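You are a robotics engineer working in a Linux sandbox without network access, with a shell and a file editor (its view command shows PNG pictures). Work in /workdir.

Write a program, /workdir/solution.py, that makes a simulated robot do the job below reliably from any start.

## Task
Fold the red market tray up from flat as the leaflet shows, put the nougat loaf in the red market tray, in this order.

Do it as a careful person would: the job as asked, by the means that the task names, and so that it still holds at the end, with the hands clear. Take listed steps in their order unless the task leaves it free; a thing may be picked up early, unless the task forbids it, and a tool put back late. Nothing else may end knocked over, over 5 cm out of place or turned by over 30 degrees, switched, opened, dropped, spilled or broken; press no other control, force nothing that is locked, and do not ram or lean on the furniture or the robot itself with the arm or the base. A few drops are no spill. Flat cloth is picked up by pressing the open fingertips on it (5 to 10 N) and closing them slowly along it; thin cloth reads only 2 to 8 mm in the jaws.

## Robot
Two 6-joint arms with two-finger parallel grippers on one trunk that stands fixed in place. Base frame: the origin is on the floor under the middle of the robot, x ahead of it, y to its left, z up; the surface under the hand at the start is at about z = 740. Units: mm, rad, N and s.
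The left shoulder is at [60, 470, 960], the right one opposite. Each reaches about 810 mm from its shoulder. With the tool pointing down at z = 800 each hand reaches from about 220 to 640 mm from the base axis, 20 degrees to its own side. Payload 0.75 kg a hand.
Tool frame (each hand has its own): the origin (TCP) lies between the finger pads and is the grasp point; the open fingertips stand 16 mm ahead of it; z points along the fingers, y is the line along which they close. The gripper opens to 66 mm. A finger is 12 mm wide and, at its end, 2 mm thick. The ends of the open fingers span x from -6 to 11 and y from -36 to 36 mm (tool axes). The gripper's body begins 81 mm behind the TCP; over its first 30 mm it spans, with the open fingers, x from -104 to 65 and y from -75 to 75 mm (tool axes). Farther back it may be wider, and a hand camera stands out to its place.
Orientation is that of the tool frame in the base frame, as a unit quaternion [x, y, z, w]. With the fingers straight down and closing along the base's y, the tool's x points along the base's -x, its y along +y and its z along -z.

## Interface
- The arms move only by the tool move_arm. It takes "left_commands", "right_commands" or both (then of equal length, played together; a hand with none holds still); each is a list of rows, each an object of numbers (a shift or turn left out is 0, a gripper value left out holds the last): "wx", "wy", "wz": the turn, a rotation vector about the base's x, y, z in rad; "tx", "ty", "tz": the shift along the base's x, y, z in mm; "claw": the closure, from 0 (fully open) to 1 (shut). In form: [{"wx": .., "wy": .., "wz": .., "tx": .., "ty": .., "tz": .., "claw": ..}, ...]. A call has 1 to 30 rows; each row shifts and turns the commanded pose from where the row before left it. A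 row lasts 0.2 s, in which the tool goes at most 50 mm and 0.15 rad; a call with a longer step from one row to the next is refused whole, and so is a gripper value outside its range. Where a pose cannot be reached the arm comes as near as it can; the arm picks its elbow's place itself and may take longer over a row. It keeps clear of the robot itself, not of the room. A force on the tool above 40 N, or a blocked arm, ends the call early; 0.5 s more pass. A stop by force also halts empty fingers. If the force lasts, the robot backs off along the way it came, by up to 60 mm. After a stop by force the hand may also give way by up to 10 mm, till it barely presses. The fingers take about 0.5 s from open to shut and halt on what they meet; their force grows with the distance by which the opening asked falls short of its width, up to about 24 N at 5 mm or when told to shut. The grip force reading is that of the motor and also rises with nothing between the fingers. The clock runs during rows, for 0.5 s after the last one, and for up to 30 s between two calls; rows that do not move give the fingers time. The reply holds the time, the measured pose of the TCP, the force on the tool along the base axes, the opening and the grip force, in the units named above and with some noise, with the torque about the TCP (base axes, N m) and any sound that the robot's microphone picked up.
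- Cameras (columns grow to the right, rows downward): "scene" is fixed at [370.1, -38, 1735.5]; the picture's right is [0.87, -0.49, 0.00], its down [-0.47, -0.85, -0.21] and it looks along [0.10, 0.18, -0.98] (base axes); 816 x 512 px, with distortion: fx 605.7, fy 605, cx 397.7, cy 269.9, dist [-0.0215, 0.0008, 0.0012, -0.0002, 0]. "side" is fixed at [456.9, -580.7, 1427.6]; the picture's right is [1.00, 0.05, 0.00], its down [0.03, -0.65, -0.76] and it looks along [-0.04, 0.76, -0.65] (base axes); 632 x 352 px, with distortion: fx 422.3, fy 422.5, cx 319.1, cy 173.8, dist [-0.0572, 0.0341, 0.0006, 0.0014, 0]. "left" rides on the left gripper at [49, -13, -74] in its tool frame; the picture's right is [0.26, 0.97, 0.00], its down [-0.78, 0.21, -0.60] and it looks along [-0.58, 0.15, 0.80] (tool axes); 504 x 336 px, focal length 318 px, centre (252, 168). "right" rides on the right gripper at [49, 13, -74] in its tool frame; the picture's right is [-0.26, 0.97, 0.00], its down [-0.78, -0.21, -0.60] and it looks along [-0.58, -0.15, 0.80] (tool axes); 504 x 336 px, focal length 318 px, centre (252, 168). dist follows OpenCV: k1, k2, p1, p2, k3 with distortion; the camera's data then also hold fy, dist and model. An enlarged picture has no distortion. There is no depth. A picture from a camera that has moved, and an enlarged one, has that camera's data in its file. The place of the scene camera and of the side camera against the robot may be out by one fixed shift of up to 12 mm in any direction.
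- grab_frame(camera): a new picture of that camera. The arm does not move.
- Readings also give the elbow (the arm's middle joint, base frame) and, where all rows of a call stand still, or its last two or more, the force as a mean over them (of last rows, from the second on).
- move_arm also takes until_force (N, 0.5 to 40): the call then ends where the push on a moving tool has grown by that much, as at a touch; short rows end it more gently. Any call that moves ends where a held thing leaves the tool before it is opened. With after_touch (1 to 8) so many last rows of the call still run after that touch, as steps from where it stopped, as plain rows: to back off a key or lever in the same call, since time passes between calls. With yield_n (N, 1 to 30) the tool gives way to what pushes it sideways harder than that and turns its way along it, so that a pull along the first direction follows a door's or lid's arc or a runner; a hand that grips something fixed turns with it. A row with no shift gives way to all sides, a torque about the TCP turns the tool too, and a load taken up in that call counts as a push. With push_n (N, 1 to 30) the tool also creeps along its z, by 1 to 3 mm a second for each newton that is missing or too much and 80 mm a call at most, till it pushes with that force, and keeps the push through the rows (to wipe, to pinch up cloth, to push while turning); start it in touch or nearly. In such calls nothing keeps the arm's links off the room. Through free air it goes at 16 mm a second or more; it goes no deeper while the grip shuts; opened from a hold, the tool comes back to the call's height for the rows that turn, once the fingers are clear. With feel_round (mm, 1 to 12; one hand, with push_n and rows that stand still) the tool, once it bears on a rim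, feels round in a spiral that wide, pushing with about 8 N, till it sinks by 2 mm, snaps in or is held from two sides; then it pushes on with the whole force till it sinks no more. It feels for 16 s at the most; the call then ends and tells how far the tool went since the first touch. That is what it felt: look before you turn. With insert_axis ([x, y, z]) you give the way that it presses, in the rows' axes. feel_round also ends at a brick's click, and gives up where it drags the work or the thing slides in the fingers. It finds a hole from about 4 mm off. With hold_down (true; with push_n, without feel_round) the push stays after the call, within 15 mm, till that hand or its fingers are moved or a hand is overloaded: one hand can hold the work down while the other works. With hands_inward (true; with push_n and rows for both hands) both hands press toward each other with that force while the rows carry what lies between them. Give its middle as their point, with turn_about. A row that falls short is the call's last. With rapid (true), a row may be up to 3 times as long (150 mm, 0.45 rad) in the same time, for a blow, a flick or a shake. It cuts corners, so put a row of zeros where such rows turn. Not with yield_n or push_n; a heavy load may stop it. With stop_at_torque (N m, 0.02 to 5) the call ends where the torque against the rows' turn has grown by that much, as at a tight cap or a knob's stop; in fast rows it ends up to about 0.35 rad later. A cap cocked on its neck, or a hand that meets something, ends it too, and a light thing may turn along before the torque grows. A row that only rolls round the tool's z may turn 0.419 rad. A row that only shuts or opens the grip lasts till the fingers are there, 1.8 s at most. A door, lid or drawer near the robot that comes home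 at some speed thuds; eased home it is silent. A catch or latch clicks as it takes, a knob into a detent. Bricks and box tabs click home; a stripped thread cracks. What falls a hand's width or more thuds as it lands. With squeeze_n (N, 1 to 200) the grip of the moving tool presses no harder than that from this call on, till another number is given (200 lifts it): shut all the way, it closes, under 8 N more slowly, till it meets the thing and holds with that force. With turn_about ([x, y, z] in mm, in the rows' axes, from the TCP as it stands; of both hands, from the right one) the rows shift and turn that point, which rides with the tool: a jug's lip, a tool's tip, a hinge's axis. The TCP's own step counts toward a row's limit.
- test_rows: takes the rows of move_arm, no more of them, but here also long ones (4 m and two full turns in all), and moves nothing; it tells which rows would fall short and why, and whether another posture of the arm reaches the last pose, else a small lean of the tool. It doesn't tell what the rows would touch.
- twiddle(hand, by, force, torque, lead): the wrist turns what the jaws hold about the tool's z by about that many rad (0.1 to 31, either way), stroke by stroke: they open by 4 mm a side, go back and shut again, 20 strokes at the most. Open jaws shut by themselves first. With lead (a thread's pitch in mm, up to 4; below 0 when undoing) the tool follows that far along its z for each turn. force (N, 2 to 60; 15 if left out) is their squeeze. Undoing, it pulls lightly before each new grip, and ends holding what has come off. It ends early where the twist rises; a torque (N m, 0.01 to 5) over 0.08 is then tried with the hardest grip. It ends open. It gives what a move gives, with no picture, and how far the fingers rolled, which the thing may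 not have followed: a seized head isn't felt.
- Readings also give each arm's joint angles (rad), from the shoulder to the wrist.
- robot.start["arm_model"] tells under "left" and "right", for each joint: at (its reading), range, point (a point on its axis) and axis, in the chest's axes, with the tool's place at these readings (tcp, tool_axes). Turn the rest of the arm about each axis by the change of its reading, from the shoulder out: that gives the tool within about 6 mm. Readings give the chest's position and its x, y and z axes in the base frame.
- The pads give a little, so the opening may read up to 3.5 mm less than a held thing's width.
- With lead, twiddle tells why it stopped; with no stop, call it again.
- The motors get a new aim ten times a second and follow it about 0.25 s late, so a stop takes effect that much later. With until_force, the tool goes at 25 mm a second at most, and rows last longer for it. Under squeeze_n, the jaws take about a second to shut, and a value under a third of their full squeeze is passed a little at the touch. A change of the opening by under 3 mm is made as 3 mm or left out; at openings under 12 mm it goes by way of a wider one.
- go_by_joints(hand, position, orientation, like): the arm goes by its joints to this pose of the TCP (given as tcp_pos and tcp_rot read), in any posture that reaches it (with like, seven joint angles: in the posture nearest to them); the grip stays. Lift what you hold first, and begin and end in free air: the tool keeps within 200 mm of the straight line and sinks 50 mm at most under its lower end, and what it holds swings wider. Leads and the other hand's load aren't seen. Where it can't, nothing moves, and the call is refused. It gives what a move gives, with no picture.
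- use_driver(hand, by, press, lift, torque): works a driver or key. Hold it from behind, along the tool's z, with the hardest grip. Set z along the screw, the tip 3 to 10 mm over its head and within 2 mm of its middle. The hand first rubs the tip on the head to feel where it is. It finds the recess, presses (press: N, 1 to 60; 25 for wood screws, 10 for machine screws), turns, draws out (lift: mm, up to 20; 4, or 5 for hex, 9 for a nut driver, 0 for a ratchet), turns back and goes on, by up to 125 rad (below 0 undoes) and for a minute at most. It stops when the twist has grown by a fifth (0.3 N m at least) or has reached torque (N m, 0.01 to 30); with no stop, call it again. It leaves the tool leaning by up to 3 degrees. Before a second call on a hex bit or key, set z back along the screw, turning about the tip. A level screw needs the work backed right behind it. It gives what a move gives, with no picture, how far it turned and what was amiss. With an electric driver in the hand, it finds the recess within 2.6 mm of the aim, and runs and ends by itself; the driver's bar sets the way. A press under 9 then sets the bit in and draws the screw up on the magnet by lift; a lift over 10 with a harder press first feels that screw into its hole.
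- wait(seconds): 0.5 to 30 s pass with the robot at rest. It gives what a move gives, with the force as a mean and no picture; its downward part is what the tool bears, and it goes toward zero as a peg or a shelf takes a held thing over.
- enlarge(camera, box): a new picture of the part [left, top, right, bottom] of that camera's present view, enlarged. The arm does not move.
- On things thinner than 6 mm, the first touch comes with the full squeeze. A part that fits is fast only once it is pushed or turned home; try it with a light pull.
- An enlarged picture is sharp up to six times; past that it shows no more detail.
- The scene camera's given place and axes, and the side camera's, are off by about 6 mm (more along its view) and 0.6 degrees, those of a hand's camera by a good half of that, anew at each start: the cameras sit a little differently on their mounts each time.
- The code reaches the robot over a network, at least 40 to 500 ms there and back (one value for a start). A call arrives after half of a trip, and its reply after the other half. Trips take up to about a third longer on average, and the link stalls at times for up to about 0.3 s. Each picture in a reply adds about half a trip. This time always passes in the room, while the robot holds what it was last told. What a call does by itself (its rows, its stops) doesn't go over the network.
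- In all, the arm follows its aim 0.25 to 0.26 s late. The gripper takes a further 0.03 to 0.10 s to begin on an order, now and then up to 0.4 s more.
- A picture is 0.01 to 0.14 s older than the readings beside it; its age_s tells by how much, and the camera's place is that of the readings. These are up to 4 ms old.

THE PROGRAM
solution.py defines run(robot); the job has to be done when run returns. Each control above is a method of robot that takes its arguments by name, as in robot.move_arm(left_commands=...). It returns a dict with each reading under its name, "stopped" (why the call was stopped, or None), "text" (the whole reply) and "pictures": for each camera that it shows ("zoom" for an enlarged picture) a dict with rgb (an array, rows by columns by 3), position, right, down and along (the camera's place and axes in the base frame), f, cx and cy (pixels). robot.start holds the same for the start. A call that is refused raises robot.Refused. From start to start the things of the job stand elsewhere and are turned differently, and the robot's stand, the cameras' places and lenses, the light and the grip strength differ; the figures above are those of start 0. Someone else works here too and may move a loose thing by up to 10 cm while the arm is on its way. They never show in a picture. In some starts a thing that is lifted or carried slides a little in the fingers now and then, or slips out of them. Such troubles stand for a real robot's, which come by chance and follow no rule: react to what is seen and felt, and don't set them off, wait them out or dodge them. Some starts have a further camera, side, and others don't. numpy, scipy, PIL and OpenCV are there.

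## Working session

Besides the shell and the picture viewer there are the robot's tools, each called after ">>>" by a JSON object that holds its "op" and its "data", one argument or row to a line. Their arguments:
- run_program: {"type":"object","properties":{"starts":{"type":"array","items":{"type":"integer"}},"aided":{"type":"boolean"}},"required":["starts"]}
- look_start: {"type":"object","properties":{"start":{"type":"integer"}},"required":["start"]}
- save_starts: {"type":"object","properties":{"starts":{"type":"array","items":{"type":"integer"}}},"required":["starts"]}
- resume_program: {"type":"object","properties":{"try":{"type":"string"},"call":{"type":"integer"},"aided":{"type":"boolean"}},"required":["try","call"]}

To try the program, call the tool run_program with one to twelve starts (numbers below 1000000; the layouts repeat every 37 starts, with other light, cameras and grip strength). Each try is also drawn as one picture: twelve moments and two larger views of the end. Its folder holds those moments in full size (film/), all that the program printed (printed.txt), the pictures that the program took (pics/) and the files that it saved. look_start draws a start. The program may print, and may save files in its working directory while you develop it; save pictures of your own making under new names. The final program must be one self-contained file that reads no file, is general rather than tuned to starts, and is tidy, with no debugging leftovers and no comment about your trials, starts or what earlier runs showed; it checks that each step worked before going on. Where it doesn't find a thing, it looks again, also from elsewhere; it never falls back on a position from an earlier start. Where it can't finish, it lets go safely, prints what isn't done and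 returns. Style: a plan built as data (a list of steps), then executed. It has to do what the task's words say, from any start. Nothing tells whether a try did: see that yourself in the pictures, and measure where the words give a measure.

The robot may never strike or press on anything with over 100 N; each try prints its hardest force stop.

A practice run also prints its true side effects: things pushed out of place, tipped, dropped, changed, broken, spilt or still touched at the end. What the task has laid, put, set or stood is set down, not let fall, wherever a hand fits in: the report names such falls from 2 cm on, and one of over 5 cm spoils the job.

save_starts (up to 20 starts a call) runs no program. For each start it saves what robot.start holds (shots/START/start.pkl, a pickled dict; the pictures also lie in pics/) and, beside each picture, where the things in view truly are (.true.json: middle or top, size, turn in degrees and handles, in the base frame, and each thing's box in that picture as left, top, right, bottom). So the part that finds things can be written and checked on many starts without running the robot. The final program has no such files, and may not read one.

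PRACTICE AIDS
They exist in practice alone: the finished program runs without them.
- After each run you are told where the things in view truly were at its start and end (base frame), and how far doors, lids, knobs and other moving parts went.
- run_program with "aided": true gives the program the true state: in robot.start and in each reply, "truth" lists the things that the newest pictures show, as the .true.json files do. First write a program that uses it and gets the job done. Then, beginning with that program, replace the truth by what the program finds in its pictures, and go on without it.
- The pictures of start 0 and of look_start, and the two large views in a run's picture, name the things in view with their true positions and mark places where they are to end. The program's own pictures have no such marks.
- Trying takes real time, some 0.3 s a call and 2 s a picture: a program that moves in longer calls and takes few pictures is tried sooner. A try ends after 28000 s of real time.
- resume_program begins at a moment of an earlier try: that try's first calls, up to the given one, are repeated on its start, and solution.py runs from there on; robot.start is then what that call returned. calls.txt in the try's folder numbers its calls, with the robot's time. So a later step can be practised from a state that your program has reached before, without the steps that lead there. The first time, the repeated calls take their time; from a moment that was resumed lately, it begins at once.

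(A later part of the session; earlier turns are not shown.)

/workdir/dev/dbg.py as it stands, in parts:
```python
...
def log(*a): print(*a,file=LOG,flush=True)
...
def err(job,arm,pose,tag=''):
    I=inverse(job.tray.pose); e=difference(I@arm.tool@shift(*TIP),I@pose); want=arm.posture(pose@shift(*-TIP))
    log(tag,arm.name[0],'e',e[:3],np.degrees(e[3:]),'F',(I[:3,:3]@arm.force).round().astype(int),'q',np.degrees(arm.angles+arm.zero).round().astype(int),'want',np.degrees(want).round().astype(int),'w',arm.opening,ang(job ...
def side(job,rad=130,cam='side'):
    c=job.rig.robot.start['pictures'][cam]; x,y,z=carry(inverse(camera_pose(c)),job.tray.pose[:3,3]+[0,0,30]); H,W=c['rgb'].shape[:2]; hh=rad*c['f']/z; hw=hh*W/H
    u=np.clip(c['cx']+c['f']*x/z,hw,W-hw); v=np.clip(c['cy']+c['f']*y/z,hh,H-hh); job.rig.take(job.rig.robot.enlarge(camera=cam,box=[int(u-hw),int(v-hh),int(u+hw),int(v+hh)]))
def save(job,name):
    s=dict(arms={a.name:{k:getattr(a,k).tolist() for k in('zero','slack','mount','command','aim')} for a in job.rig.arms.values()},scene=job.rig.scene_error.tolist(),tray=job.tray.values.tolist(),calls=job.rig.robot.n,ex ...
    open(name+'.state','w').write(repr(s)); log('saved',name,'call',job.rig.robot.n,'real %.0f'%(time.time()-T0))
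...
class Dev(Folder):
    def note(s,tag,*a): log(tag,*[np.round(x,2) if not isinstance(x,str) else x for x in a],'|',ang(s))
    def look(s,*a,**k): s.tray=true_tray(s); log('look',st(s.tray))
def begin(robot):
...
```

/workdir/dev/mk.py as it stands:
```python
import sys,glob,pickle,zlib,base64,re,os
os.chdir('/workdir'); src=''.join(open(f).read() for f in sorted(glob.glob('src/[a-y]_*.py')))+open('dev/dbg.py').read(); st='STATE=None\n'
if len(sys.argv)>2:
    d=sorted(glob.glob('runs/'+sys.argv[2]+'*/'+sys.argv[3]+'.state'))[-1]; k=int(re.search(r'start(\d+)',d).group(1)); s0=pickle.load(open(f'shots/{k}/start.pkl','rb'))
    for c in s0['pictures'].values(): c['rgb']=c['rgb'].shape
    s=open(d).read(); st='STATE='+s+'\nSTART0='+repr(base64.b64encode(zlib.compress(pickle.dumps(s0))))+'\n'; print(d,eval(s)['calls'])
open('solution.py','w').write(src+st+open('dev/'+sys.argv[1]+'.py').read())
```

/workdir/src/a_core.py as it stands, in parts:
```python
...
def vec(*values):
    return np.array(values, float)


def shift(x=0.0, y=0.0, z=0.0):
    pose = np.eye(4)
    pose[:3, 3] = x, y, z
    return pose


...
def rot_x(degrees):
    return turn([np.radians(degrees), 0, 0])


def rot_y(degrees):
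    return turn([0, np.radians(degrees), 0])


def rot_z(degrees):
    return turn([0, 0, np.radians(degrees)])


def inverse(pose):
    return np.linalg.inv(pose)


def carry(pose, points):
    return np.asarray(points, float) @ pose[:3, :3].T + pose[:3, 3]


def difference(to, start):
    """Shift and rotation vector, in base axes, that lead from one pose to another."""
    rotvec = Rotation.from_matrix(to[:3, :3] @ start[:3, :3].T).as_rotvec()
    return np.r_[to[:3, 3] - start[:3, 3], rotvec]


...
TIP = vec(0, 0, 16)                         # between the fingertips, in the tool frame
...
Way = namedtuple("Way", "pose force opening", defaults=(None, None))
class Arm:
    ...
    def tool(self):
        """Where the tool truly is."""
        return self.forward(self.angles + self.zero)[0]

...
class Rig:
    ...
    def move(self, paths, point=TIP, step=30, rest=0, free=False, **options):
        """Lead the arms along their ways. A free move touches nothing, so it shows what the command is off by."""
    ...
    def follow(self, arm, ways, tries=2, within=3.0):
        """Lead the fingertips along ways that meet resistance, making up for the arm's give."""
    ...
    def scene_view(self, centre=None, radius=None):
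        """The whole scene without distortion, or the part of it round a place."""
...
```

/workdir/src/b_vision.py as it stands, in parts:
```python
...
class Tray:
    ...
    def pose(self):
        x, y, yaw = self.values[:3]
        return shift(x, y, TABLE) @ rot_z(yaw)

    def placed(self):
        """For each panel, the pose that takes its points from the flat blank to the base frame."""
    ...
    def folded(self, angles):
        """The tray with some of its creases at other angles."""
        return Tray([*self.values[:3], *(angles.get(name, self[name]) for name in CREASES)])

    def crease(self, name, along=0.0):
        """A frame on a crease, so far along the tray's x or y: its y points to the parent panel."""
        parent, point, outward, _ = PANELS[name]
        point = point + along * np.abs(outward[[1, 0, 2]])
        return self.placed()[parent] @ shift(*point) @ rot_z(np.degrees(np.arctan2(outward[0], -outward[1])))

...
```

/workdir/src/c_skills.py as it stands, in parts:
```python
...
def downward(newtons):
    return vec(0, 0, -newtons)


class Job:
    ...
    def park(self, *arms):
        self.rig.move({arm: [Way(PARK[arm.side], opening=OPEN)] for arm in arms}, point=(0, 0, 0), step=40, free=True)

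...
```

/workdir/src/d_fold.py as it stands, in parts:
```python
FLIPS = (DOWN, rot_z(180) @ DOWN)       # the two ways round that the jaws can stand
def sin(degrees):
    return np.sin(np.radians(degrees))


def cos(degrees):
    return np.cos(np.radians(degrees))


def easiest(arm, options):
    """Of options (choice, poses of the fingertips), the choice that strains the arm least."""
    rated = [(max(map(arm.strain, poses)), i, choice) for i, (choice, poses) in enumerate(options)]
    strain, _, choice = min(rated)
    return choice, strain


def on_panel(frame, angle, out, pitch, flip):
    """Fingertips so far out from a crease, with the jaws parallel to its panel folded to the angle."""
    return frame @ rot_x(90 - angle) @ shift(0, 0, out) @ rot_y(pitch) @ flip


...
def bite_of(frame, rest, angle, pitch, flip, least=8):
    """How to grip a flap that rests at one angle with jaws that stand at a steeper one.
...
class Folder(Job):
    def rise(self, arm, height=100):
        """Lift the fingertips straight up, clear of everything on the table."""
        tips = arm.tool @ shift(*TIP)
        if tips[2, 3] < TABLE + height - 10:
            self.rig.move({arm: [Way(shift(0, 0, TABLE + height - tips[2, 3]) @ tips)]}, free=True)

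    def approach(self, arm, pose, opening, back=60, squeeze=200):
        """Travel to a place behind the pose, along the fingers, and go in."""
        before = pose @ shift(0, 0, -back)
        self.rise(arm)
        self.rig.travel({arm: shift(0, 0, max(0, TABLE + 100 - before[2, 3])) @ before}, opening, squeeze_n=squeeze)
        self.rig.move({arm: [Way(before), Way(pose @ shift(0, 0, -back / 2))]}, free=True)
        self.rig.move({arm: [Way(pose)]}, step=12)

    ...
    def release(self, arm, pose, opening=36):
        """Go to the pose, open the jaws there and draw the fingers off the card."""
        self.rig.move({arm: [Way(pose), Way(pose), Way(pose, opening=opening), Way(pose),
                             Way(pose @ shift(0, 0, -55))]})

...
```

```bash
cd /workdir && ls runs | tr '\n' ' '; ls runs/044_start1 runs/044_start1/pics runs/045_start1/pics; cat runs/044_start1/log.txt | sed 's/ q \[.*want \[[^]]*\]//; s/@[^ ]* //' | cut -c1-200; cat runs/039_start1/log.txt | sed 's/ q \[.*want \[[^]]*\]//; s/@[^ ]* //' | cut -c1-200; ls runs/00*/pics | head -60
```

```text
003_start14 004_start0 005_start1 006_start1 007_start1 007_start21 008_start28 009_start25 010_start3 011_start3 012_start28 013_start28 014_start28 015_start1 016_start1 016_start9 017_start1 018_start1 019_start1 020_start1 021_start1 022_start1 023_start1 024_start1 025_start1 026_start1 027_start1 028_start1 029_start1 030_start1 031_start1 032_start1 033_start1 034_start1 035_start1 036_start1 037_start1 038_start1 039_start1 040_start1 041_start1 042_start1 043_start1 044_start1 045_start1 runs/044_start1:
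calls.txt
far.state
film
film.png
log.txt
pics
printed.txt
solution.py

runs/044_start1/pics:
279_left.json
279_left.png
298_zoom.json
298_zoom.png

runs/045_start1/pics:
251_zoom.json
251_zoom.png
264_zoom.json
264_zoom.png
272_zoom.json
272_zoom.png
275_zoom.json
275_zoom.png
look w+=77 e-+=90 w-=87 e--=90 o-=90 t-=53 i-=126
look w+=78 e-+=90 w-=87 e--=90 o-=90 t-=55 i-=124
look w+=80 e-+=90 w-=87 e--=90 o-=90 t-=55 i-=124
far 0.7881087685867271
upright r e [0.3 3.7 1.7] [-1.7  0.4 -2.2] F [-5  5  0] w 2.5 w+=83 e-+=90 w-=87 e--=90 o-=90 t-=54 i-=125 tilt1
saved far call 233 real 21
down1 l e [-0.9  1.8 -3.4] [ 0.2  0.1 -0.4] F [ 0  0 17] w 5.5 w+=92 e-+=90 w-=87 e--=90 o-=90 t-=66 i-=114 tilt1
down4 l e [-0.8  1.7 -4.8] [ 0.5 -0.1 -0.2] F [ 3  4 18] w 5.5 w+=92 e-+=90 w-=87 e--=90 o-=90 t-=66 i-=114 tilt1
down1 l e [-0.2 -0.6 -2.1] [ 0.   0.1 -0.3] F [ 3  3 13] w 5.7 w+=92 e-+=90 w-=86 e--=90 o-=90 t-=66 i-=114 tilt1
down4 l e [-0.2 -1.4 -5.4] [-0.2 -0.  -0.3] F [ 4  3 14] w 5.9 w+=92 e-+=90 w-=86 e--=90 o-=90 t-=67 i-=113 tilt1
down1 l e [-0.2  0.  -0.9] [-0.1 -0.1 -0. ] F [1 2 7] w 6.0 w+=92 e-+=90 w-=86 e--=90 o-=90 t-=66 i-=114 tilt1
down4 l e [-0.1  0.3 -3.3] [ 0.1 -0.2  0. ] F [1 2 9] w 6.2 w+=92 e-+=90 w-=86 e--=90 o-=90 t-=66 i-=114 tilt1
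look w+=92 e-+=89 w-=77 e+-=10 e--=77 o-=52 t-=37 i-=73
look w+=72 e-+=76 w-=77 e+-=10 e--=77 o-=51 i-=19
look w+=72 e-+=76 w-=86 e+-=10 e--=84 o-=47 i-=19
roll 0.59 | w+=72 e-+=76 w-=86 e+-=10 e--=84 o-=47 i-=19
w46 l e [ 2.5  3.1 -1.1] [-0.1  0.2  0.1] F [ 0  1 -2] w 45.8 w+=71 e-+=84 w-=87 e+-=10 e--=88 o-=76 t-=2 i-=20
w46 l e [ 1.   1.7 -0.1] [ 0.2 -0.1  0.2] F [ 1  5 -2] w 45.8 w+=71 e-+=84 w-=87 e+-=10 e--=88 o-=75 t-=2 i-=20
w46 l e [-1.6 -2.9 -1.7] [-0.2 -0.1 -0. ] F [-2 -4  1] w 45.8 w+=71 e-+=91 w-=87 e+-=10 e--=90 o-=90 t-=6 i-=28
w46 l e [-1.  -0.3 -0.7] [0.  0.1 0.2] F [-3 -5  2] w 45.8 w+=71 e-+=91 w-=87 e+-=10 e--=90 o-=90 t-=6 i-=28
w46 l e [-1.1  0.7 -0.6] [-0.2 -0.   0.1] F [-3 -5  3] w 45.6 w+=71 e-+=92 w-=87 e+-=10 e--=90 o-=91 t-=15 i-=43
w46 l e [-1.4  1.1  1.3] [ 0.2 -0.1  0.1] F [-3 -5  2] w 45.8 w+=71 e-+=93 w-=87 e+-=10 e--=90 o-=91 t-=23 i-=50
w37 l e [-0.7  0.4  0.3] [-0.1  0.2  0. ] F [-3 -3  3] w 36.8 w+=71 e-+=93 w-=87 e+-=10 e--=90 o-=90 t-=26 i-=69
w34 l e [-0.6  0.4  0.7] [ 0.3 -0.2  0.4] F [-5 -6  4] w 34.0 w+=71 e-+=93 w-=87 e+-=10 e--=90 o-=90 t-=24 i-=89
w27 l e [0.1 1.5 2.2] [ 0.1  0.  -0.1] F [-4 -2  8] w 27.4 w+=71 e-+=91 w-=87 e+-=10 e--=90 o-=90 t-=19 i-=110
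w19 l e [1.7 2.4 4.7] [ 0.6 -0.4  0.2] F [-5 -5 15] w 21.6 w+=71 e-+=90 w-=87 e+-=10 e--=90 o-=90 t-=25 i-=116
w19 l e [1.6 2.4 4.6] [ 0.4 -0.3  0.2] F [-4 -2 18] w 21.3 w+=72 e-+=90 w-=87 e+-=10 e--=90 o-=90 t-=26 i-=115
w19 l e [1.3 2.8 3.7] [ 0.4 -0.4 -0.4] F [-2  1 20] w 21.0 w+=72 e-+=90 w-=87 e+-=10 e--=90 o-=90 t-=28 i-=116
w12 l e [1.3 2.4 2.9] [ 0.6  0.  -0.1] F [-4 -2 18] w 14.4 w+=73 e-+=90 w-=87 e+-=10 e--=90 o-=90 t-=38 i-=122
w12 l e [0.9 1.9 1.4] [ 0.2 -0.2 -0. ] F [5 9 8] w 13.9 w+=73 e-+=90 w-=87 e+-=10 e--=90 o-=90 t-=41 i-=121
   TEXT 219 stopped in row 1 (left hand): the held thing left the tool; the commanded pose is now the measured one
w8 l e [-1.9 -2.3  0.8] [-0.2 -0.   0.3] F [2 3 3] w 8.5 w+=75 e-+=90 w-=87 e+-=10 e--=90 o-=90 t-=48 i-=125
   TEXT 221 stopped in row 1 (left hand): the held thing left the tool; the commanded pose is now the measured one
squeezed l e [-1.9  2.7  2.1] [ 0.5 -0.  -0.3] F [-4 -4  0] w 5.6 w+=76 e-+=90 w-=87 e+-=10 e--=90 o-=90 t-=52 i-=127 tilt1
squeezed l e [-1.8  3.1  2.2] [ 0.5 -0.  -0.3] F [-5 -4  1] w 5.5 w+=77 e-+=90 w-=87 e+-=10 e--=90 o-=90 t-=53 i-=126 tilt1
saved squeezed call 225 real 34
tilt l e [-2.1  3.1  1.5] [ 0.4 -0.1  0. ] F [-5 -4  2] w 5.3 w+=78 e-+=90 w-=87 e+-=10 e--=90 o-=90 t-=56 i-=124
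tilt l e [-2.2  2.8  1.1] [ 0.3 -0.6  0.2] F [-5 -4  6] w 6.0 w+=79 e-+=90 w-=87 e+-=10 e--=90 o-=90 t-=58 i-=122
tilt l e [-2.5  3.3  0.1] [-0.3 -1.2  0.8] F [-9 -7 12] w 7.4 w+=80 e-+=90 w-=87 e+-=10 e--=90 o-=90 t-=59 i-=121
look w+=75 e-+=76 w-=87 e+-=10 e--=85 o-=51 t-=31 i-=73
runs/003_start14/pics:
000_left.json
000_left.png
000_right.json
000_right.png
000_scene.json
000_scene.png
000_side.json
000_side.png
002_scene.json
002_scene.png
003_zoom.json
003_zoom.png
004_zoom.json
004_zoom.png
005_zoom.json
005_zoom.png
006_zoom.json
006_zoom.png
007_zoom.json
007_zoom.png
008_zoom.json
008_zoom.png
009_zoom.json
009_zoom.png

runs/004_start0/pics:
000_left.json
000_left.png
000_right.json
000_right.png
000_scene.json
000_scene.png
000_side.json
000_side.png
050_zoom.json
050_zoom.png
053_zoom.json
053_zoom.png
055_zoom.json
055_zoom.png
056_right.json
056_right.png
059_zoom.json
059_zoom.png

runs/005_start1/pics:
000_left.json
000_left.png
000_right.json
000_right.png
000_scene.json
000_scene.png
000_side.json
000_side.png
015_zoom.json
015_zoom.png
021_zoom.json
021_zoom.png
027_zoom.json
```

View /workdir/start0/pics/000_scene.png

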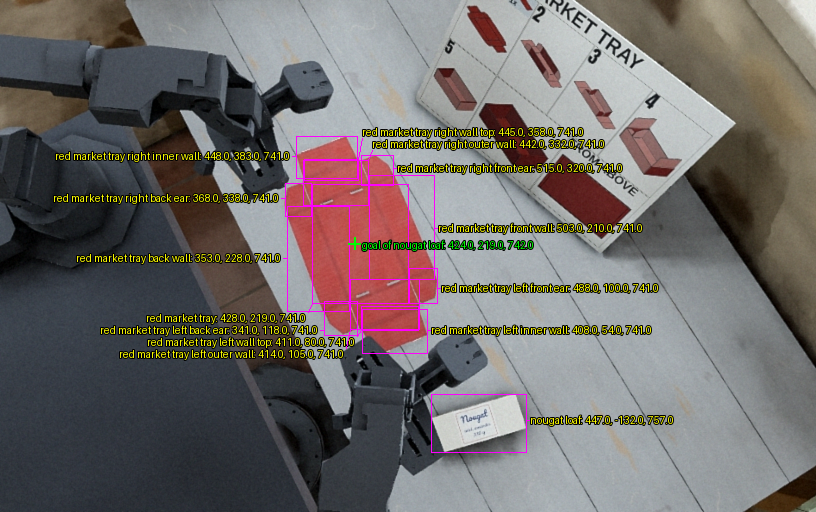

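```bash
cd /workdir
cat > dev/e27.py <<'E'
def precrease(job,arm,holder,grip,end):
    rig=job.rig; inner=('inner',end); tray=job.tray.folded({('outer',end):0,('top',end):0,inner:0}); U=tray.pose[:3,0]*end
    def at(o,d,out,flip,i=12): return on_panel(tray.folded({('outer',end):o,('top',end):d-i}).crease(inner),i,out,0,flip)
    def options():
        for flip in FLIPS:
            bite=bite_of(tray.crease(inner),20,50,0,flip)
            yield (bite,flip),[bite.entry,at(0,90,bite.out,flip),at(0,130,bite.out,flip)]
    (bite,flip),strain=easiest(arm,options()); job.note('flap',strain,bite.out,bite.opening)
    rig.move({holder:[Way(grip),Way(shift(0,0,30)@grip)]},step=10); err(job,holder,shift(0,0,30)@grip,'lifted')
    job.approach(arm,bite.entry,bite.opening); err(job,arm,bite.entry,'entry')
    rig.move({holder:[Way(shift(0,0,15)@grip),Way(grip),Way(grip,downward(5))],arm:[Way(bite.entry),Way(bite.touch),Way(bite.touch),Way(bite.touch),Way(bite.shut),Way(bite.shut,opening=0)]},rest=2); err(job,arm,bite.shut,'shut')
    job.extra=[-1,grip.tolist(),flip.tolist(),bite.out]; save(job,'bitten')
    d0=50
    for d,f in ((60,3),(75,7),(90,10),(105,12),(120,12),(132,12),(132,14)):
        a=max(0,d-100); F=-U*f*cos(a)+downward(3+f*sin(a))
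        ws=[Way(at(0,x,bite.out,flip),F) for x in np.linspace(d0,d,4)[1:]]; d0=d
        rig.move({arm:ws,holder:[Way(grip,U*f*cos(a)+downward(5))]},rest=3); err(job,arm,ws[-1].pose,'d%d'%d); err(job,holder,grip,'   h')
    side(job,130)
    ws=[Way(at(0,x,bite.out,flip)) for x in (125,110,95,85)]
    rig.move({arm:ws,holder:[Way(grip,downward(5))]},rest=3); err(job,arm,ws[-1].pose,'back')
    save(job,'creased')
    ws=[Way(at(o,80,bite.out,flip)) for o in (5,15,25,35,45,55)]
    rig.move({arm:ws},rest=8); err(job,arm,ws[-1].pose,'up')
    job.release(arm,at(25,80,bite.out,flip),30); job.look()
def run(robot):
    job=begin(robot); rig,arm=job.rig,job.left; job.look(); R=job.right
    for i in range(2): job.park(arm); log(difference(arm.tool,arm.aim))
    grip=R.tool@shift(*TIP)
    precrease(job,arm,R,grip,-1)
    job.rise(arm,130); side(job,150); save(job,'flap')
E
cat > dev/C <<'E'
#!/bin/bash
/workdir/dev/L ${1:-1} | sed 's/ q \[.*want \[[^]]*\]//; s/@[^ ]* //' | cut -c1-${2:-200}
E
chmod +x dev/C; python3 dev/mk.py e27 036 ears
```

```text
runs/036_start1/ears.state 185
```

>>> {"op": "resume_program", "data": {
  "try": "036_start1",
  "call": 185,
  "aided": true
}}

```text
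start 1: the program ran to its end; ended at 523 s after 20 calls; force stops 0; side effects: market tray front is still touched; picture: runs/046_start1/film.png
truly, at the start (base frame, mm): red market tray middle [423.0, 8.0, 741.0], turned 100.0 degrees; nougat loaf middle [489.0, -341.0, 757.0], turned -178.0 degrees; red market tray inside top [419.0, 7.0, 742.0], turned 100.0 degrees; red market tray right back ear middle [331.0, 104.0, 741.0], turned to 0.0 degrees (shut 90.0, open 0.0); red market tray right outer wall middle [403.0, 121.0, 741.0], turned to 0.0 degrees (shut 90.0, open 0.0); red market tray right wall top middle [398.0, 146.0, 741.0], turned to -0.0 degrees (shut 90.0, open 0.0); red market tray right inner wall middle [394.0, 171.0, 741.0], turned to -0.0 degrees (shut 90.0, open 0.0); red market tray back wall middle [348.0, -5.0, 741.0], turned to -0.0 degrees (shut 90.0, open 0.0); red market tray right front ear middle [476.0, 130.0, 741.0], turned to 0.0 degrees (shut 90.0, open 0.0); red market tray front wall middle [497.0, 21.0, 741.0], turned to -0.0 degrees (shut 90.0, open 0.0); red market tray left back ear middle [370.0, -114.0, 741.0], turned to 0.0 degrees (shut 90.0, open 0.0); red market tray left inner wall middle [452.0, -155.0, 741.0], turned to -0.0 degrees (shut 90.0, open 0.0); red market tray left wall top middle [448.0, -130.0, 741.0], turned to -0.0 degrees (shut 90.0, open 0.0); red market tray left outer wall middle [443.0, -105.0, 741.0], turned to 0.0 degrees (shut 90.0, open 0.0); red market tray left front ear middle [515.0, -88.0, 741.0], turned to -0.0 degrees (shut 90.0, open 0.0); leaflet middle [714.0, 13.0, 873.0], turned -74.0 degrees
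truly, at the end (base frame, mm): red market tray middle [383.0, 117.0, 741.0], turned -94.0 degrees; nougat loaf middle [489.0, -341.0, 757.0], turned -178.0 degrees; red market tray inside top [387.0, 117.0, 742.0], turned -94.0 degrees; red market tray front wall middle [326.0, 121.0, 764.0], turned to 77.5 degrees (shut 90.0, open 0.0); red market tray right front ear middle [322.0, 11.0, 764.0], turned to 9.7 degrees (shut 90.0, open 0.0); red market tray right outer wall middle [375.0, 3.0, 742.0], turned to 0.5 degrees (shut 90.0, open 0.0); red market tray left inner wall middle [392.0, 244.0, 791.0], turned to -21.2 degrees (shut 90.0, open 0.0); red market tray right wall top middle [373.0, -23.0, 742.0], turned to 0.8 degrees (shut 90.0, open 0.0); red market tray left back ear middle [427.0, 208.0, 768.0], turned to 75.8 degrees (shut 90.0, open 0.0); red market tray left wall top middle [392.0, 248.0, 766.0], turned to 89.6 degrees (shut 90.0, open 0.0); red market tray left front ear middle [354.0, 215.0, 767.0], turned to 71.4 degrees (shut 90.0, open 0.0); red market tray back wall middle [441.0, 113.0, 764.0], turned to 73.7 degrees (shut 90.0, open 0.0); red market tray right inner wall middle [371.0, -48.0, 743.0], turned to 0.3 degrees (shut 90.0, open 0.0); red market tray right back ear middle [433.0, 3.0, 763.0], turned to 0.3 degrees (shut 90.0, open 0.0); red market tray left outer wall middle [391.0, 228.0, 752.0], turned to 29.0 degrees (shut 90.0, open 0.0); leaflet middle [714.0, 14.0, 873.0], turned -74.0 degrees
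truly, parts that move: red market tray right back ear turns from 90 (shut) to 0 (open) degrees: 0 at the start, 0 to 0.3 on the way, 0.3 at the end; red market tray right outer wall turns from 90 (shut) to 0 (open) degrees: 0 at the start, 0 to 0.7 on the way, 0.5 at the end; red market tray right wall top turns from 90 (shut) to 0 (open) degrees: -0 at the start, -0 to 0.8 on the way, 0.8 at the end; red market tray right inner wall turns from 90 (shut) to 0 (open) degrees: -0 at the start, -0 to 0.3 on the way, 0.3 at the end; red market tray back wall turns from 90 (shut) to 0 (open) degrees: -0 at the start, -0 to 76.1 on the way, 73.7 at the end; red market tray right front ear turns from 90 (shut) to 0 (open) degrees: 0 at the start, 0 to 9.7 on the way, 9.7 at the end; red market tray front wall turns from 90 (shut) to 0 (open) degrees: -0 at the start, -0 to 83.7 on the way, 77.5 at the end; red market tray left back ear turns from 90 (shut) to 0 (open) degrees: 0 at the start, 0 to 85.8 on the way, 75.8 at the end
```

```bash
cd /workdir && dev/C
```

```text
runs/046_start1/
look w+=75 e-+=76 w-=77 e+-=10 e--=71
[-4.9 -3.8 -1.5 -0.1 -0.   0. ]
[ 0.5  2.8 -2.8  0.   0.  -0. ]
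flap 0.37 25.28 33.36 | w+=75 e-+=76 w-=77 e+-=10 e--=71
lifted r e [ 0.3 -0.4 -5.6] [-0.2 -0.1 -0.2] F [ 0  0 -4] w 0.8 w+=75 e-+=76 w-=67 e+-=10 e--=71 tilt11
entry l e [ 0.7  0.5 -0.2] [-0.1 -0.   0. ] F [-3 -6  6] w 33.6 w+=75 e-+=76 w-=67 e+-=10 e--=71 tilt11
shut l e [8. 2. 6.] [-0.4 -1.4 -0. ] F [ 0 -8 18] w 1.7 w+=75 e-+=76 w-=77 e+-=10 e--=71 i-=43
saved bitten call 192 real 14
d60 l e [-1.8  1.  -7.5] [-1.1  0.3  0.4] F [-4  2  1] w 0.8 w+=75 e-+=76 w-=77 e+-=10 e--=71 t-=11 i-=50
   h r e [-1.   1.3 -0.1] [ 0.   0.4 -0.2] F [ 3  1 13] w 0.8 w+=75 e-+=76 w-=77 e+-=10 e--=71 t-=11 i-=50
d75 l e [-3.5  1.1 -7.4] [-1.2 -0.9  1.8] F [-14   0  -1] w 1.1 w+=75 e-+=76 w-=78 e+-=10 e--=71 t-=25 i-=52
   h r e [-1.4  1.4 -0.1] [-0.1  0.8 -0.5] F [16 -1 13] w 0.8 w+=75 e-+=76 w-=78 e+-=10 e--=71 t-=25 i-=52
d90 l e [ 2.9  2.5 -1.8] [-1.  -2.8  2. ] F [-22  -2   3] w 2.0 w+=75 e-+=76 w-=78 e+-=10 e--=71 o-=6 t-=126 i-=-39
   h r e [-1.8  1.3 -0.1] [-0.4  0.9 -0.8] F [29 -3 15] w 0.8 w+=75 e-+=76 w-=78 e+-=10 e--=71 o-=6 t-=126 i-=-39
   TEXT 196 stops so far: 1
   TEXT 196 stopped in row 4 (left hand): the arm was blocked; the commanded pose is now the measured one
d105 l e [-4.8  4.3 -6. ] [-2.  -7.7  1.5] F [-1  2  6] w 1.0 w+=75 e-+=76 w-=78 e+-=10 e--=71 t-=124 i-=-26 STOP stopped in row 4 (left hand): the arm was blocked; the comma
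   h r e [-2.1  1.5  0. ] [-0.5  1.1 -1.3] F [ 3 -1  2] w 0.8 w+=75 e-+=76 w-=78 e+-=10 e--=71 t-=124 i-=-26 STOP stopped in row 4 (left hand): the arm was blocked; the comma
   TEXT 197 stops so far: 2
   TEXT 197 stopped in row 5 (left hand): the arm was blocked; the commanded pose is now the measured one
d120 l e [-8.8  5.8 -4.8] [ -2.  -16.8   2.1] F [0 1 7] w 1.1 w+=75 e-+=76 w-=78 e+-=10 e--=71 t-=136 i-=-31 STOP stopped in row 5 (left hand): the arm was blocked; the comma
   h r e [-1.7  2.2  0.2] [-0.9  1.2 -1.2] F [3 0 2] w 0.8 w+=75 e-+=76 w-=78 e+-=10 e--=71 t-=136 i-=-31 STOP stopped in row 5 (left hand): the arm was blocked; the comma
   TEXT 198 left hand out of reach, approached as far as the arm can: row 5 (row 5: the arm would meet the other arm; short by 4.0 mm and 0.07 rad)
   TEXT 198 stops so far: 3
   TEXT 198 stopped in row 5 (left hand): the arm was blocked; the commanded pose is now the measured one
d132 l e [-10.4   5.9  -3.1] [ -3.2 -21.1   3.4] F [0 2 8] w 1.3 w+=75 e-+=76 w-=78 e+-=10 e--=71 t-=149 i-=-36 STOP stopped in row 5 (left hand): the arm was blocked; the comma
   h r e [-2.1  0.8  0.1] [-1.2  1.3 -1.9] F [4 0 1] w 0.8 w+=75 e-+=76 w-=78 e+-=10 e--=71 t-=149 i-=-36 STOP stopped in row 5 (left hand): the arm was blocked; the comma
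   TEXT 199 left hand out of reach, approached as far as the arm can: row 2 (row 2: the arm would meet the other arm; short by 5.0 mm and 0.017 rad)
   TEXT 199 stops so far: 4
   TEXT 199 stopped in row 3 (left hand): the arm was blocked; the commanded pose is now the measured one
d132 l e [-8.7  5.8 -5.4] [ -4.3 -18.2   4.4] F [-3 -2 10] w 1.4 w+=76 e-+=86 w-=79 e+-=10 e--=71 t-=165 i-=-47 STOP stopped in row 3 (left hand): the arm was blocked; the comma
   h r e [-2.3  0.7  0.2] [-1.4  1.4 -1.7] F [3 0 2] w 0.8 w+=76 e-+=86 w-=79 e+-=10 e--=71 t-=165 i-=-47 STOP stopped in row 3 (left hand): the arm was blocked; the comma
   TEXT 201 stops so far: 4
back l e [2.7 4.1 2.9] [ 0.8 -1.   0.6] F [ 0  3 -4] w 0.8 w+=75 e-+=76 w-=84 e+-=10 e--=71 o-=3 t-=102 i-=-21 tilt6
saved creased call 201 real 33
   TEXT 202 stops so far: 4
up l e [2.8 5.5 3.8] [ 2.5 -1.3  1.4] F [-6 -5  0] w 0.8 w+=74 e-+=78 w-=84 e+-=10 e--=84 o-=59 t-=94 i-=-21 tilt7
   TEXT 203 stops so far: 4
look w+=74 e-+=76 w-=78 e+-=10 e--=71 o-=29 t-=90 i-=-21
   TEXT 204 stops so far: 4
saved flap call 205 real 42
```

```bash
cd /workdir
cat > dev/e28.py <<'E'
def roll(job,arm,end):
    rig=job.rig; tray=job.tray; F=tray.pose@rot_z(90-90*end); o0=tray['outer',end]; d0=tray['top',end]+tray['inner',end]
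    def tips(a,d,lean,w=None,s=26,off=0):
        Q=carry(inverse(F)@tray.folded({('outer',end):a,('top',end):90,('inner',end):d-90}).placed()['inner',end],vec(end*(142+s),0,-off))
        if w is None: w=(92.5-Q[0])/cos(lean)
        return F@shift(*Q)@rot_y(lean)@shift(w/2,0,0)@rot_z(90),w
    steps=[(o0,d0,25,46,12,12),(45,72,28,46,12),(60,76,30,46,12),(75,80,30,46,14),(88,85,30,46,16),(90,95,25,46,22),(90,115,20),(90,135,12),(90,155,5),(90,170,0),(90,180,0)]
    def options():
        for flip in FLIPS:
            ways=[Way(p@flip,None,w) for p,w in(tips(*s) for s in steps)]
            yield ways,[w.pose for w in ways]
    ways,strain=easiest(arm,options()); job.note('roll',strain)
    job.approach(arm,ways[0].pose,46)
    for way,miss in rig.follow(arm,ways[1:]):
        err(job,arm,way.pose,'w%.0f'%way.opening)
    p=ways[-1].pose; job.extra=job.extra[:2]+[p.tolist()]; save(job,'rolled')
    for sq in(4,8,14): rig.move({arm:[Way(p,opening=0)]},rest=5,squeeze_n=sq); err(job,arm,p,'squeezed')
    side(job,100)
def run(robot):
    job=begin(robot); rig,arm=job.rig,job.left; job.look(); R=job.right
    grip=np.array(job.extra[1]); fr=job.tray.crease(('wall',-1)); g2=fr@rot_x(-12)@inverse(fr)@grip
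    rig.move({R:[Way(g2,downward(5))]},rest=2); job.look(); job.extra[1]=g2.tolist()
    roll(job,arm,-1); save(job,'squeezed')
    job.release(arm,arm.tool@shift(*TIP),20); job.look(); job.release(R,g2,20); job.look(); job.rig.scene_view(job.tray.pose[:3,3],200); save(job,'end1')
E
python3 dev/mk.py e28 046 flap
```

```text
Traceback (most recent call last):
  File "/workdir/dev/mk.py", line 6, in <module>
    s=open(d).read(); st='STATE='+s+'\nSTART0='+repr(base64.b64encode(zlib.compress(pickle.dumps(s0))))+'\n'; print(d,eval(s)['calls'])
                                                                                                                      ~~~~^^^
  File "<string>", line 1, in <module>
NameError: name 'np' is not defined
```

>>> {"op": "resume_program", "data": {
  "try": "046_start1",
  "call": 205,
  "aided": true
}}

```text
start 1: the program ran to its end; ended at 565 s after 20 calls; force stops 0; side effects: market tray front is still touched; picture: runs/047_start1/film.png
truly, at the start (base frame, mm): red market tray middle [423.0, 8.0, 741.0], turned 100.0 degrees; nougat loaf middle [489.0, -341.0, 757.0], turned -178.0 degrees; red market tray inside top [419.0, 7.0, 742.0], turned 100.0 degrees; red market tray right back ear middle [331.0, 104.0, 741.0], turned to 0.0 degrees (shut 90.0, open 0.0); red market tray right outer wall middle [403.0, 121.0, 741.0], turned to 0.0 degrees (shut 90.0, open 0.0); red market tray right wall top middle [398.0, 146.0, 741.0], turned to -0.0 degrees (shut 90.0, open 0.0); red market tray right inner wall middle [394.0, 171.0, 741.0], turned to -0.0 degrees (shut 90.0, open 0.0); red market tray back wall middle [348.0, -5.0, 741.0], turned to -0.0 degrees (shut 90.0, open 0.0); red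 market tray right front ear middle [476.0, 130.0, 741.0], turned to 0.0 degrees (shut 90.0, open 0.0); red market tray front wall middle [497.0, 21.0, 741.0], turned to -0.0 degrees (shut 90.0, open 0.0); red market tray left back ear middle [370.0, -114.0, 741.0], turned to 0.0 degrees (shut 90.0, open 0.0); red market tray left inner wall middle [452.0, -155.0, 741.0], turned to -0.0 degrees (shut 90.0, open 0.0); red market tray left wall top middle [448.0, -130.0, 741.0], turned to -0.0 degrees (shut 90.0, open 0.0); red market tray left outer wall middle [443.0, -105.0, 741.0], turned to 0.0 degrees (shut 90.0, open 0.0); red market tray left front ear middle [515.0, -88.0, 741.0], turned to -0.0 degrees (shut 90.0, open 0.0); leaflet middle [714.0, 13.0, 873.0], turned -74.0 degrees
truly, at the end (base frame, mm): red market tray middle [376.0, 121.0, 741.0], turned -93.0 degrees; nougat loaf middle [489.0, -341.0, 757.0], turned -178.0 degrees; red market tray inside top [380.0, 121.0, 742.0], turned -93.0 degrees; red market tray front wall middle [319.0, 124.0, 764.0], turned to 77.9 degrees (shut 90.0, open 0.0); red market tray right front ear middle [318.0, 13.0, 763.0], turned to 9.8 degrees (shut 90.0, open 0.0); red market tray right outer wall middle [371.0, 7.0, 741.0], turned to 0.8 degrees (shut 90.0, open 0.0); red market tray left inner wall middle [380.0, 202.0, 800.0], turned to -16.7 degrees (shut 90.0, open 0.0); red market tray left wall top middle [381.0, 223.0, 787.0], turned to 89.7 degrees (shut 90.0, open 0.0); red market tray right wall top middle [369.0, -19.0, 742.0], turned to 0.8 degrees (shut 90.0, open 0.0); red market tray left back ear middle [424.0, 207.0, 771.0], turned to 89.9 degrees (shut 90.0, open 0.0); red market tray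 left outer wall middle [381.0, 218.0, 764.0], turned to 73.1 degrees (shut 90.0, open 0.0); red market tray right inner wall middle [368.0, -45.0, 743.0], turned to 0.3 degrees (shut 90.0, open 0.0); red market tray back wall middle [440.0, 118.0, 761.0], turned to 60.3 degrees (shut 90.0, open 0.0); red market tray left front ear middle [345.0, 207.0, 767.0], turned to 101.2 degrees (shut 90.0, open 0.0); red market tray right back ear middle [433.0, 7.0, 760.0], turned to 0.3 degrees (shut 90.0, open 0.0); leaflet middle [714.0, 14.0, 873.0], turned -74.0 degrees
truly, parts that move: red market tray right back ear turns from 90 (shut) to 0 (open) degrees: 0 at the start, 0 to 0.3 on the way, 0.3 at the end; red market tray right outer wall turns from 90 (shut) to 0 (open) degrees: 0 at the start, 0 to 1 on the way, 0.8 at the end; red market tray right wall top turns from 90 (shut) to 0 (open) degrees: -0 at the start, -0 to 0.8 on the way, 0.8 at the end; red market tray right inner wall turns from 90 (shut) to 0 (open) degrees: -0 at the start, -0 to 0.3 on the way, 0.3 at the end; red market tray back wall turns from 90 (shut) to 0 (open) degrees: -0 at the start, -0 to 76.1 on the way, 60.3 at the end; red market tray right front ear turns from 90 (shut) to 0 (open) degrees: 0 at the start, 0 to 9.8 on the way, 9.8 at the end; red market tray front wall turns from 90 (shut) to 0 (open) degrees: -0 at the start, -0 to 83.7 on the way, 77.9 at the end; red market tray left back ear turns from 90 (shut) to 0 (open) degrees: 0 at the start, 0 to 155.5 on the way, 89.9 at the end
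```

```bash
cd /workdir && dev/C | grep -v 'stops so far'
```

```text
runs/047_start1/
look w+=74 e-+=76 w-=78 e+-=10 e--=71 o-=29 t-=90 i-=-21
[ 42.5 -10.6  32.3   0.3   0.4  -0.2]
[ 0.1  2.6 -0.6  0.  -0.   0. ]
flap 0.35 25.28 33.36 | w+=74 e-+=76 w-=78 e+-=10 e--=71 o-=29 t-=90 i-=-21
lifted r e [-7.1  3.5  8.1] [ 0.1  1.8 -0.5] F [-3  1 -5] w 0.8 w+=74 e-+=76 w-=67 e+-=10 e--=71 o-=29 t-=90 i-=-21 tilt11
entry l e [-0.5 -0.5 -0.6] [ 0.1 -0.2  0.2] F [-3 -6  8] w 32.5 w+=74 e-+=76 w-=67 e+-=10 e--=71 o-=29 t-=90 i-=-21 tilt11
shut l e [-0.3  0.8 -1.3] [-0.   0.1  0.1] F [-1 -3  2] w 0.0 w+=74 e-+=76 w-=78 e+-=10 e--=71 o-=29 t-=90 i-=-21
saved bitten call 192 real 48
d60 l e [ 10.7 -10.4 -11.6] [-1.6  0.2 -1. ] F [ 0 -1 -3] w 0.0 w+=74 e-+=76 w-=78 e+-=10 e--=71 o-=29 t-=90 i-=-21 tilt1
   h r e [-3.2 -4.9  1.2] [-0.6  1.1 -0.4] F [-2  0  1] w 0.8 w+=74 e-+=76 w-=78 e+-=10 e--=71 o-=29 t-=90 i-=-21 tilt1
d75 l e [17.2 -6.7 -4.4] [-1.6 -1.9  0.9] F [-8 -2  3] w 0.0 w+=74 e-+=76 w-=79 e+-=10 e--=78 o-=50 t-=90 i-=-21
   h r e [-4.5 -8.9 -0. ] [-1.5  1.4 -0.9] F [ 9 -1  2] w 0.8 w+=74 e-+=76 w-=79 e+-=10 e--=78 o-=50 t-=90 i-=-21
d90 l e [ 42.3 -13.7   1.4] [-0.8 -4.6  0.7] F [-6 -4  1] w 0.0 w+=72 e-+=139 w-=78 e+-=10 e--=157 o-=107 t-=60 i-=-21 tilt1
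   h r e [-11.7 -16.9   2.1] [-1.6  2.6 -0.6] F [ 8 -1  1] w 0.8 w+=72 e-+=139 w-=78 e+-=10 e--=157 o-=107 t-=60 i-=-21 tilt1
d105 l e [ 41.5 -13.3  -1.1] [-1.2 -6.5  1.1] F [-12  -1  11] w 0.0 w+=64 e-+=156 w-=73 e+-=10 e--=172 o-=122 t-=72 i-=-21 tilt1
   h r e [-14.  -21.1   2.1] [-1.5  2.7  0.1] F [12 -2  0] w 1.5 w+=64 e-+=156 w-=73 e+-=10 e--=172 o-=122 t-=72 i-=-21 tilt1
d120 l e [ 36.7 -13.7  -0.7] [-1.7 -6.9  0.4] F [-15  -2  24] w 0.0 w+=56 e-+=156 w-=70 e+-=10 e--=172 o-=130 t-=72 i-=-21 tilt1
   h r e [-13.8 -22.4   0.1] [-1.1  2.5  0.6] F [12 -4 -1] w 2.7 w+=56 e-+=156 w-=70 e+-=10 e--=172 o-=130 t-=72 i-=-21 tilt1
   TEXT 198 left hand out of reach, approached as far as the arm can: row 1 (row 1: the arm would meet the other arm; short by 5.0 mm and 0.07 rad)
d132 l e [ 32.  -13.7   2.4] [ -1.8 -18.6   0.8] F [-13  -3  22] w 0.0 w+=55 e-+=155 w-=69 e+-=10 e--=172 o-=130 t-=72 i-=-21 tilt1
   h r e [-13.1 -21.7  -0.2] [-0.9  2.2  1.2] F [16 -5  1] w 2.8 w+=55 e-+=155 w-=69 e+-=10 e--=172 o-=130 t-=72 i-=-21 tilt1
   TEXT 199 stopped in row 2 (left hand): the arm was blocked (arm near the other arm); the commanded pose is now the measured one
d132 l e [ 29.8 -13.4   3.6] [ -2.1 -18.5   0.6] F [-4 -3 11] w 0.0 w+=54 e-+=152 w-=69 e+-=10 e--=172 o-=128 t-=72 i-=-21 STOP stopped in row 2 (left hand): the arm was blocked (arm near 
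   h r e [-12.9 -20.7  -0.2] [-0.7  2.4  1.4] F [1 0 2] w 2.7 w+=54 e-+=152 w-=69 e+-=10 e--=172 o-=128 t-=72 i-=-21 STOP stopped in row 2 (left hand): the arm was blocked (arm near 
back l e [5.1 2.9 4.8] [ 0.9 -0.6  0.9] F [ 3  4 -3] w 0.0 w+=60 e-+=90 w-=78 e+-=10 e--=101 o-=73 t-=72 i-=-21
saved creased call 201 real 65
up l e [5.2 4.2 5.2] [ 1.2 -0.8 -0.4] F [-5 -5  1] w 0.0 w+=60 e-+=90 w-=78 e+-=10 e--=101 o-=76 t-=86 i-=-18
look w+=60 e-+=90 w-=78 e+-=10 e--=101 o-=73 t-=90 i-=-17
saved flap call 205 real 74
```

```bash
cd /workdir && sed -i "s/^import sys,glob,pickle,zlib,base64,re,os/import sys,glob,pickle,zlib,base64,re,os,numpy as np\nopen('\/workdir\/solution.py','w').write('def run(robot): pass\\\\n')/" dev/mk.py && python3 dev/mk.py e28 046 flap && tail -3 solution.py
```

```text
runs/046_start1/flap.state 205
    rig.move({R:[Way(g2,downward(5))]},rest=2); job.look(); job.extra[1]=g2.tolist()
    roll(job,arm,-1); save(job,'squeezed')
    job.release(arm,arm.tool@shift(*TIP),20); job.look(); job.release(R,g2,20); job.look(); job.rig.scene_view(job.tray.pose[:3,3],200); save(job,'end1')
```

>>> {"op": "resume_program", "data": {
  "try": "046_start1",
  "call": 205,
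  "aided": true
}}

```text
start 1: the program ran to its end; ended at 561 s after 26 calls; force stops 0; side effects: none; picture: runs/048_start1/film.png
truly, at the start (base frame, mm): red market tray middle [423.0, 8.0, 741.0], turned 100.0 degrees; nougat loaf middle [489.0, -341.0, 757.0], turned -178.0 degrees; red market tray inside top [419.0, 7.0, 742.0], turned 100.0 degrees; red market tray right back ear middle [331.0, 104.0, 741.0], turned to 0.0 degrees (shut 90.0, open 0.0); red market tray right outer wall middle [403.0, 121.0, 741.0], turned to 0.0 degrees (shut 90.0, open 0.0); red market tray right wall top middle [398.0, 146.0, 741.0], turned to -0.0 degrees (shut 90.0, open 0.0); red market tray right inner wall middle [394.0, 171.0, 741.0], turned to -0.0 degrees (shut 90.0, open 0.0); red market tray back wall middle [348.0, -5.0, 741.0], turned to -0.0 degrees (shut 90.0, open 0.0); red market tray right front ear middle [476.0, 130.0, 741.0], turned to 0.0 degrees (shut 90.0, open 0.0); red market tray front wall middle [497.0, 21.0, 741.0], turned to -0.0 degrees (shut 90.0, open 0.0); red market tray left back ear middle [370.0, -114.0, 741.0], turned to 0.0 degrees (shut 90.0, open 0.0); red market tray left inner wall middle [452.0, -155.0, 741.0], turned to -0.0 degrees (shut 90.0, open 0.0); red market tray left wall top middle [448.0, -130.0, 741.0], turned to -0.0 degrees (shut 90.0, open 0.0); red market tray left outer wall middle [443.0, -105.0, 741.0], turned to 0.0 degrees (shut 90.0, open 0.0); red market tray left front ear middle [515.0, -88.0, 741.0], turned to -0.0 degrees (shut 90.0, open 0.0); leaflet middle [714.0, 13.0, 873.0], turned -74.0 degrees
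truly, at the end (base frame, mm): red market tray middle [381.0, 122.0, 741.0], turned -93.0 degrees; nougat loaf middle [489.0, -341.0, 757.0], turned -178.0 degrees; red market tray inside top [385.0, 121.0, 742.0], turned -93.0 degrees; red market tray left inner wall middle [389.0, 255.0, 782.0], turned to -12.5 degrees (shut 90.0, open 0.0); red market tray left back ear middle [424.0, 213.0, 768.0], turned to 75.8 degrees (shut 90.0, open 0.0); red market tray left front ear middle [350.0, 219.0, 767.0], turned to 71.4 degrees (shut 90.0, open 0.0); red market tray right front ear middle [322.0, 15.0, 763.0], turned to 9.8 degrees (shut 90.0, open 0.0); red market tray left outer wall middle [388.0, 235.0, 748.0], turned to 15.9 degrees (shut 90.0, open 0.0); red market tray left wall top middle [389.0, 257.0, 756.0], turned to 90.4 degrees (shut 90.0, open 0.0); red market tray front wall middle [324.0, 125.0, 764.0], turned to 77.1 degrees (shut 90.0, open 0.0); red market tray right outer wall middle [374.0, 7.0, 741.0], turned to 0.4 degrees (shut 90.0, open 0.0); red market tray back wall middle [440.0, 118.0, 764.0], turned to 72.9 degrees (shut 90.0, open 0.0); red market tray right wall top middle [373.0, -18.0, 741.0], turned to 0.8 degrees (shut 90.0, open 0.0); red market tray right back ear middle [433.0, 8.0, 762.0], turned to 0.3 degrees (shut 90.0, open 0.0); red market tray right inner wall middle [372.0, -44.0, 742.0], turned to 0.3 degrees (shut 90.0, open 0.0); leaflet middle [714.0, 14.0, 873.0], turned -74.0 degrees
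truly, parts that move: red market tray right back ear turns from 90 (shut) to 0 (open) degrees: 0 at the start, 0 to 0.3 on the way, 0.3 at the end; red market tray right outer wall turns from 90 (shut) to 0 (open) degrees: 0 at the start, 0 to 0.5 on the way, 0.4 at the end; red market tray right wall top turns from 90 (shut) to 0 (open) degrees: -0 at the start, -0 to 0.8 on the way, 0.8 at the end; red market tray right inner wall turns from 90 (shut) to 0 (open) degrees: -0 at the start, -0 to 0.3 on the way, 0.3 at the end; red market tray back wall turns from 90 (shut) to 0 (open) degrees: -0 at the start, -0 to 74 on the way, 72.9 at the end; red market tray right front ear turns from 90 (shut) to 0 (open) degrees: 0 at the start, 0 to 9.8 on the way, 9.8 at the end; red market tray front wall turns from 90 (shut) to 0 (open) degrees: -0 at the start, -0 to 89.3 on the way, 77.1 at the end; red market tray left back ear turns from 90 (shut) to 0 (open) degrees: 0 at the start, 0 to 103.7 on the way, 75.8 at the end
```

```bash
cd /workdir && dev/C | grep -v 'stops so far'
```

```text
runs/048_start1/
look w+=74 e-+=76 w-=78 e+-=10 e--=71 o-=29 t-=90 i-=-21
look w+=74 e-+=76 w-=86 e+-=10 e--=70 o-=18 t-=89 i-=-21
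roll 0.61 | w+=74 e-+=76 w-=86 e+-=10 e--=70 o-=18 t-=89 i-=-21 tilt2
w46 l e [-1.7  0.8  1.2] [0.  0.3 0.2] F [ 0  0 -4] w 45.8 w+=74 e-+=76 w-=86 e+-=10 e--=72 o-=20 t-=117 i-=-11 tilt2
w46 l e [-0.7 -0.  -0.7] [-0.  -0.1  0. ] F [-2 -5  2] w 45.8 w+=74 e-+=76 w-=86 e+-=10 e--=72 o-=20 t-=127 i-=-10 tilt2
w46 l e [-2.9  1.3 -2. ] [-0.2 -0.1  0.1] F [-3 -4  2] w 46.1 w+=74 e-+=76 w-=86 e+-=10 e--=73 o-=22 t-=124 i-=-14 tilt2
w46 l e [0.4 1.3 0.7] [ 0.3  0.2 -0.1] F [-1  2 -4] w 45.9 w+=74 e-+=76 w-=86 e+-=10 e--=73 o-=22 t-=126 i-=-12 tilt2
w46 l e [-8.6  5.9 -0.2] [0.3 0.1 1.1] F [-8 -3  5] w 46.3 w+=74 e-+=81 w-=87 e+-=10 e--=73 o-=18 t-=137 i-=-16 tilt1
w46 l e [-5.4  5.6 -0.1] [0.2 0.1 0.8] F [-8 -2  6] w 46.3 w+=74 e-+=89 w-=89 e+-=10 e--=86 o-=22 t-=141 i-=-17 tilt1
w46 l e [-3.9  5.5  1.2] [ 0.4 -0.3  0.8] F [-7  7  4] w 46.3 w+=74 e-+=93 w-=89 e+-=10 e--=95 o-=25 t-=144 i-=-20 tilt1
w46 l e [ 6.6 -4.9  0. ] [-0.3  0.  -0.5] F [-4 -2  3] w 46.1 w+=74 e-+=104 w-=89 e+-=10 e--=121 o-=20 t-=152 i-=-8 tilt1
w46 l e [ 8.8 -8.  -0.5] [-0.2  0.1 -1.3] F [ 0 -1  1] w 45.9 w+=73 e-+=97 w-=89 e+-=10 e--=100 o-=15 t-=152 i-=-7 tilt1
w46 l e [ 4.1 -3.6 -0.1] [-0.1 -0.  -0.8] F [ 1  2 -1] w 45.8 w+=73 e-+=92 w-=89 e+-=10 e--=92 o-=12 t-=150 i-=-7 tilt1
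w32 l e [-1.3 -0.3  1.3] [-0.  -0.1  0.5] F [-5 -4  4] w 33.0 w+=73 e-+=102 w-=89 e+-=10 e--=117 o-=19 t-=152 i-=-7 tilt1
w26 l e [0.9 0.5 0.7] [-0.3 -0.3 -0.3] F [-3 -4  3] w 26.2 w+=73 e-+=100 w-=89 e+-=10 e--=112 o-=16 t-=155 i-=-5 tilt1
w18 l e [ 2.2  0.  -0.3] [ 0.1  0.1 -0.5] F [-3 -4  2] w 18.2 w+=73 e-+=98 w-=89 e+-=10 e--=101 o-=11 t-=157 i-=-4 tilt1
w12 l e [ 0.4 -1.  -0.4] [ 0.1  0.2 -0.5] F [-3 -5  1] w 12.2 w+=73 e-+=97 w-=89 e+-=10 e--=99 o-=9 t-=157 i-=-3 tilt1
w8 l e [ 1.8 -0.6  0.2] [0. 0. 0.] F [ 3  2 -1] w 8.4 w+=73 e-+=95 w-=89 e+-=10 e--=96 o-=6 t-=158 i-=-2 tilt1
saved rolled call 224 real 24
squeezed l e [0.7 0.4 0.5] [ 0.   0.  -0.7] F [-2 -3  0] w 1.8 w+=73 e-+=76 w-=89 e+-=10 e--=91 o-=16 t-=90 i-=-12 tilt1
squeezed l e [0.3 1.  0.7] [ 0.  -0.  -0.8] F [-1 -1  1] w 0.8 w+=73 e-+=76 w-=89 e+-=10 e--=91 o-=16 t-=90 i-=-12 tilt1
squeezed l e [0.2 1.3 0.8] [ 0.  -0.  -0.8] F [-1 -1  0] w 0.8 w+=73 e-+=76 w-=89 e+-=10 e--=90 o-=16 t-=90 i-=-12 tilt1
saved squeezed call 228 real 30
look w+=73 e-+=76 w-=89 e+-=10 e--=77 o-=16 i-=-12
look w+=73 e-+=76 w-=77 e+-=10 e--=71 o-=16 i-=-12
saved end1 call 231 real 34
```

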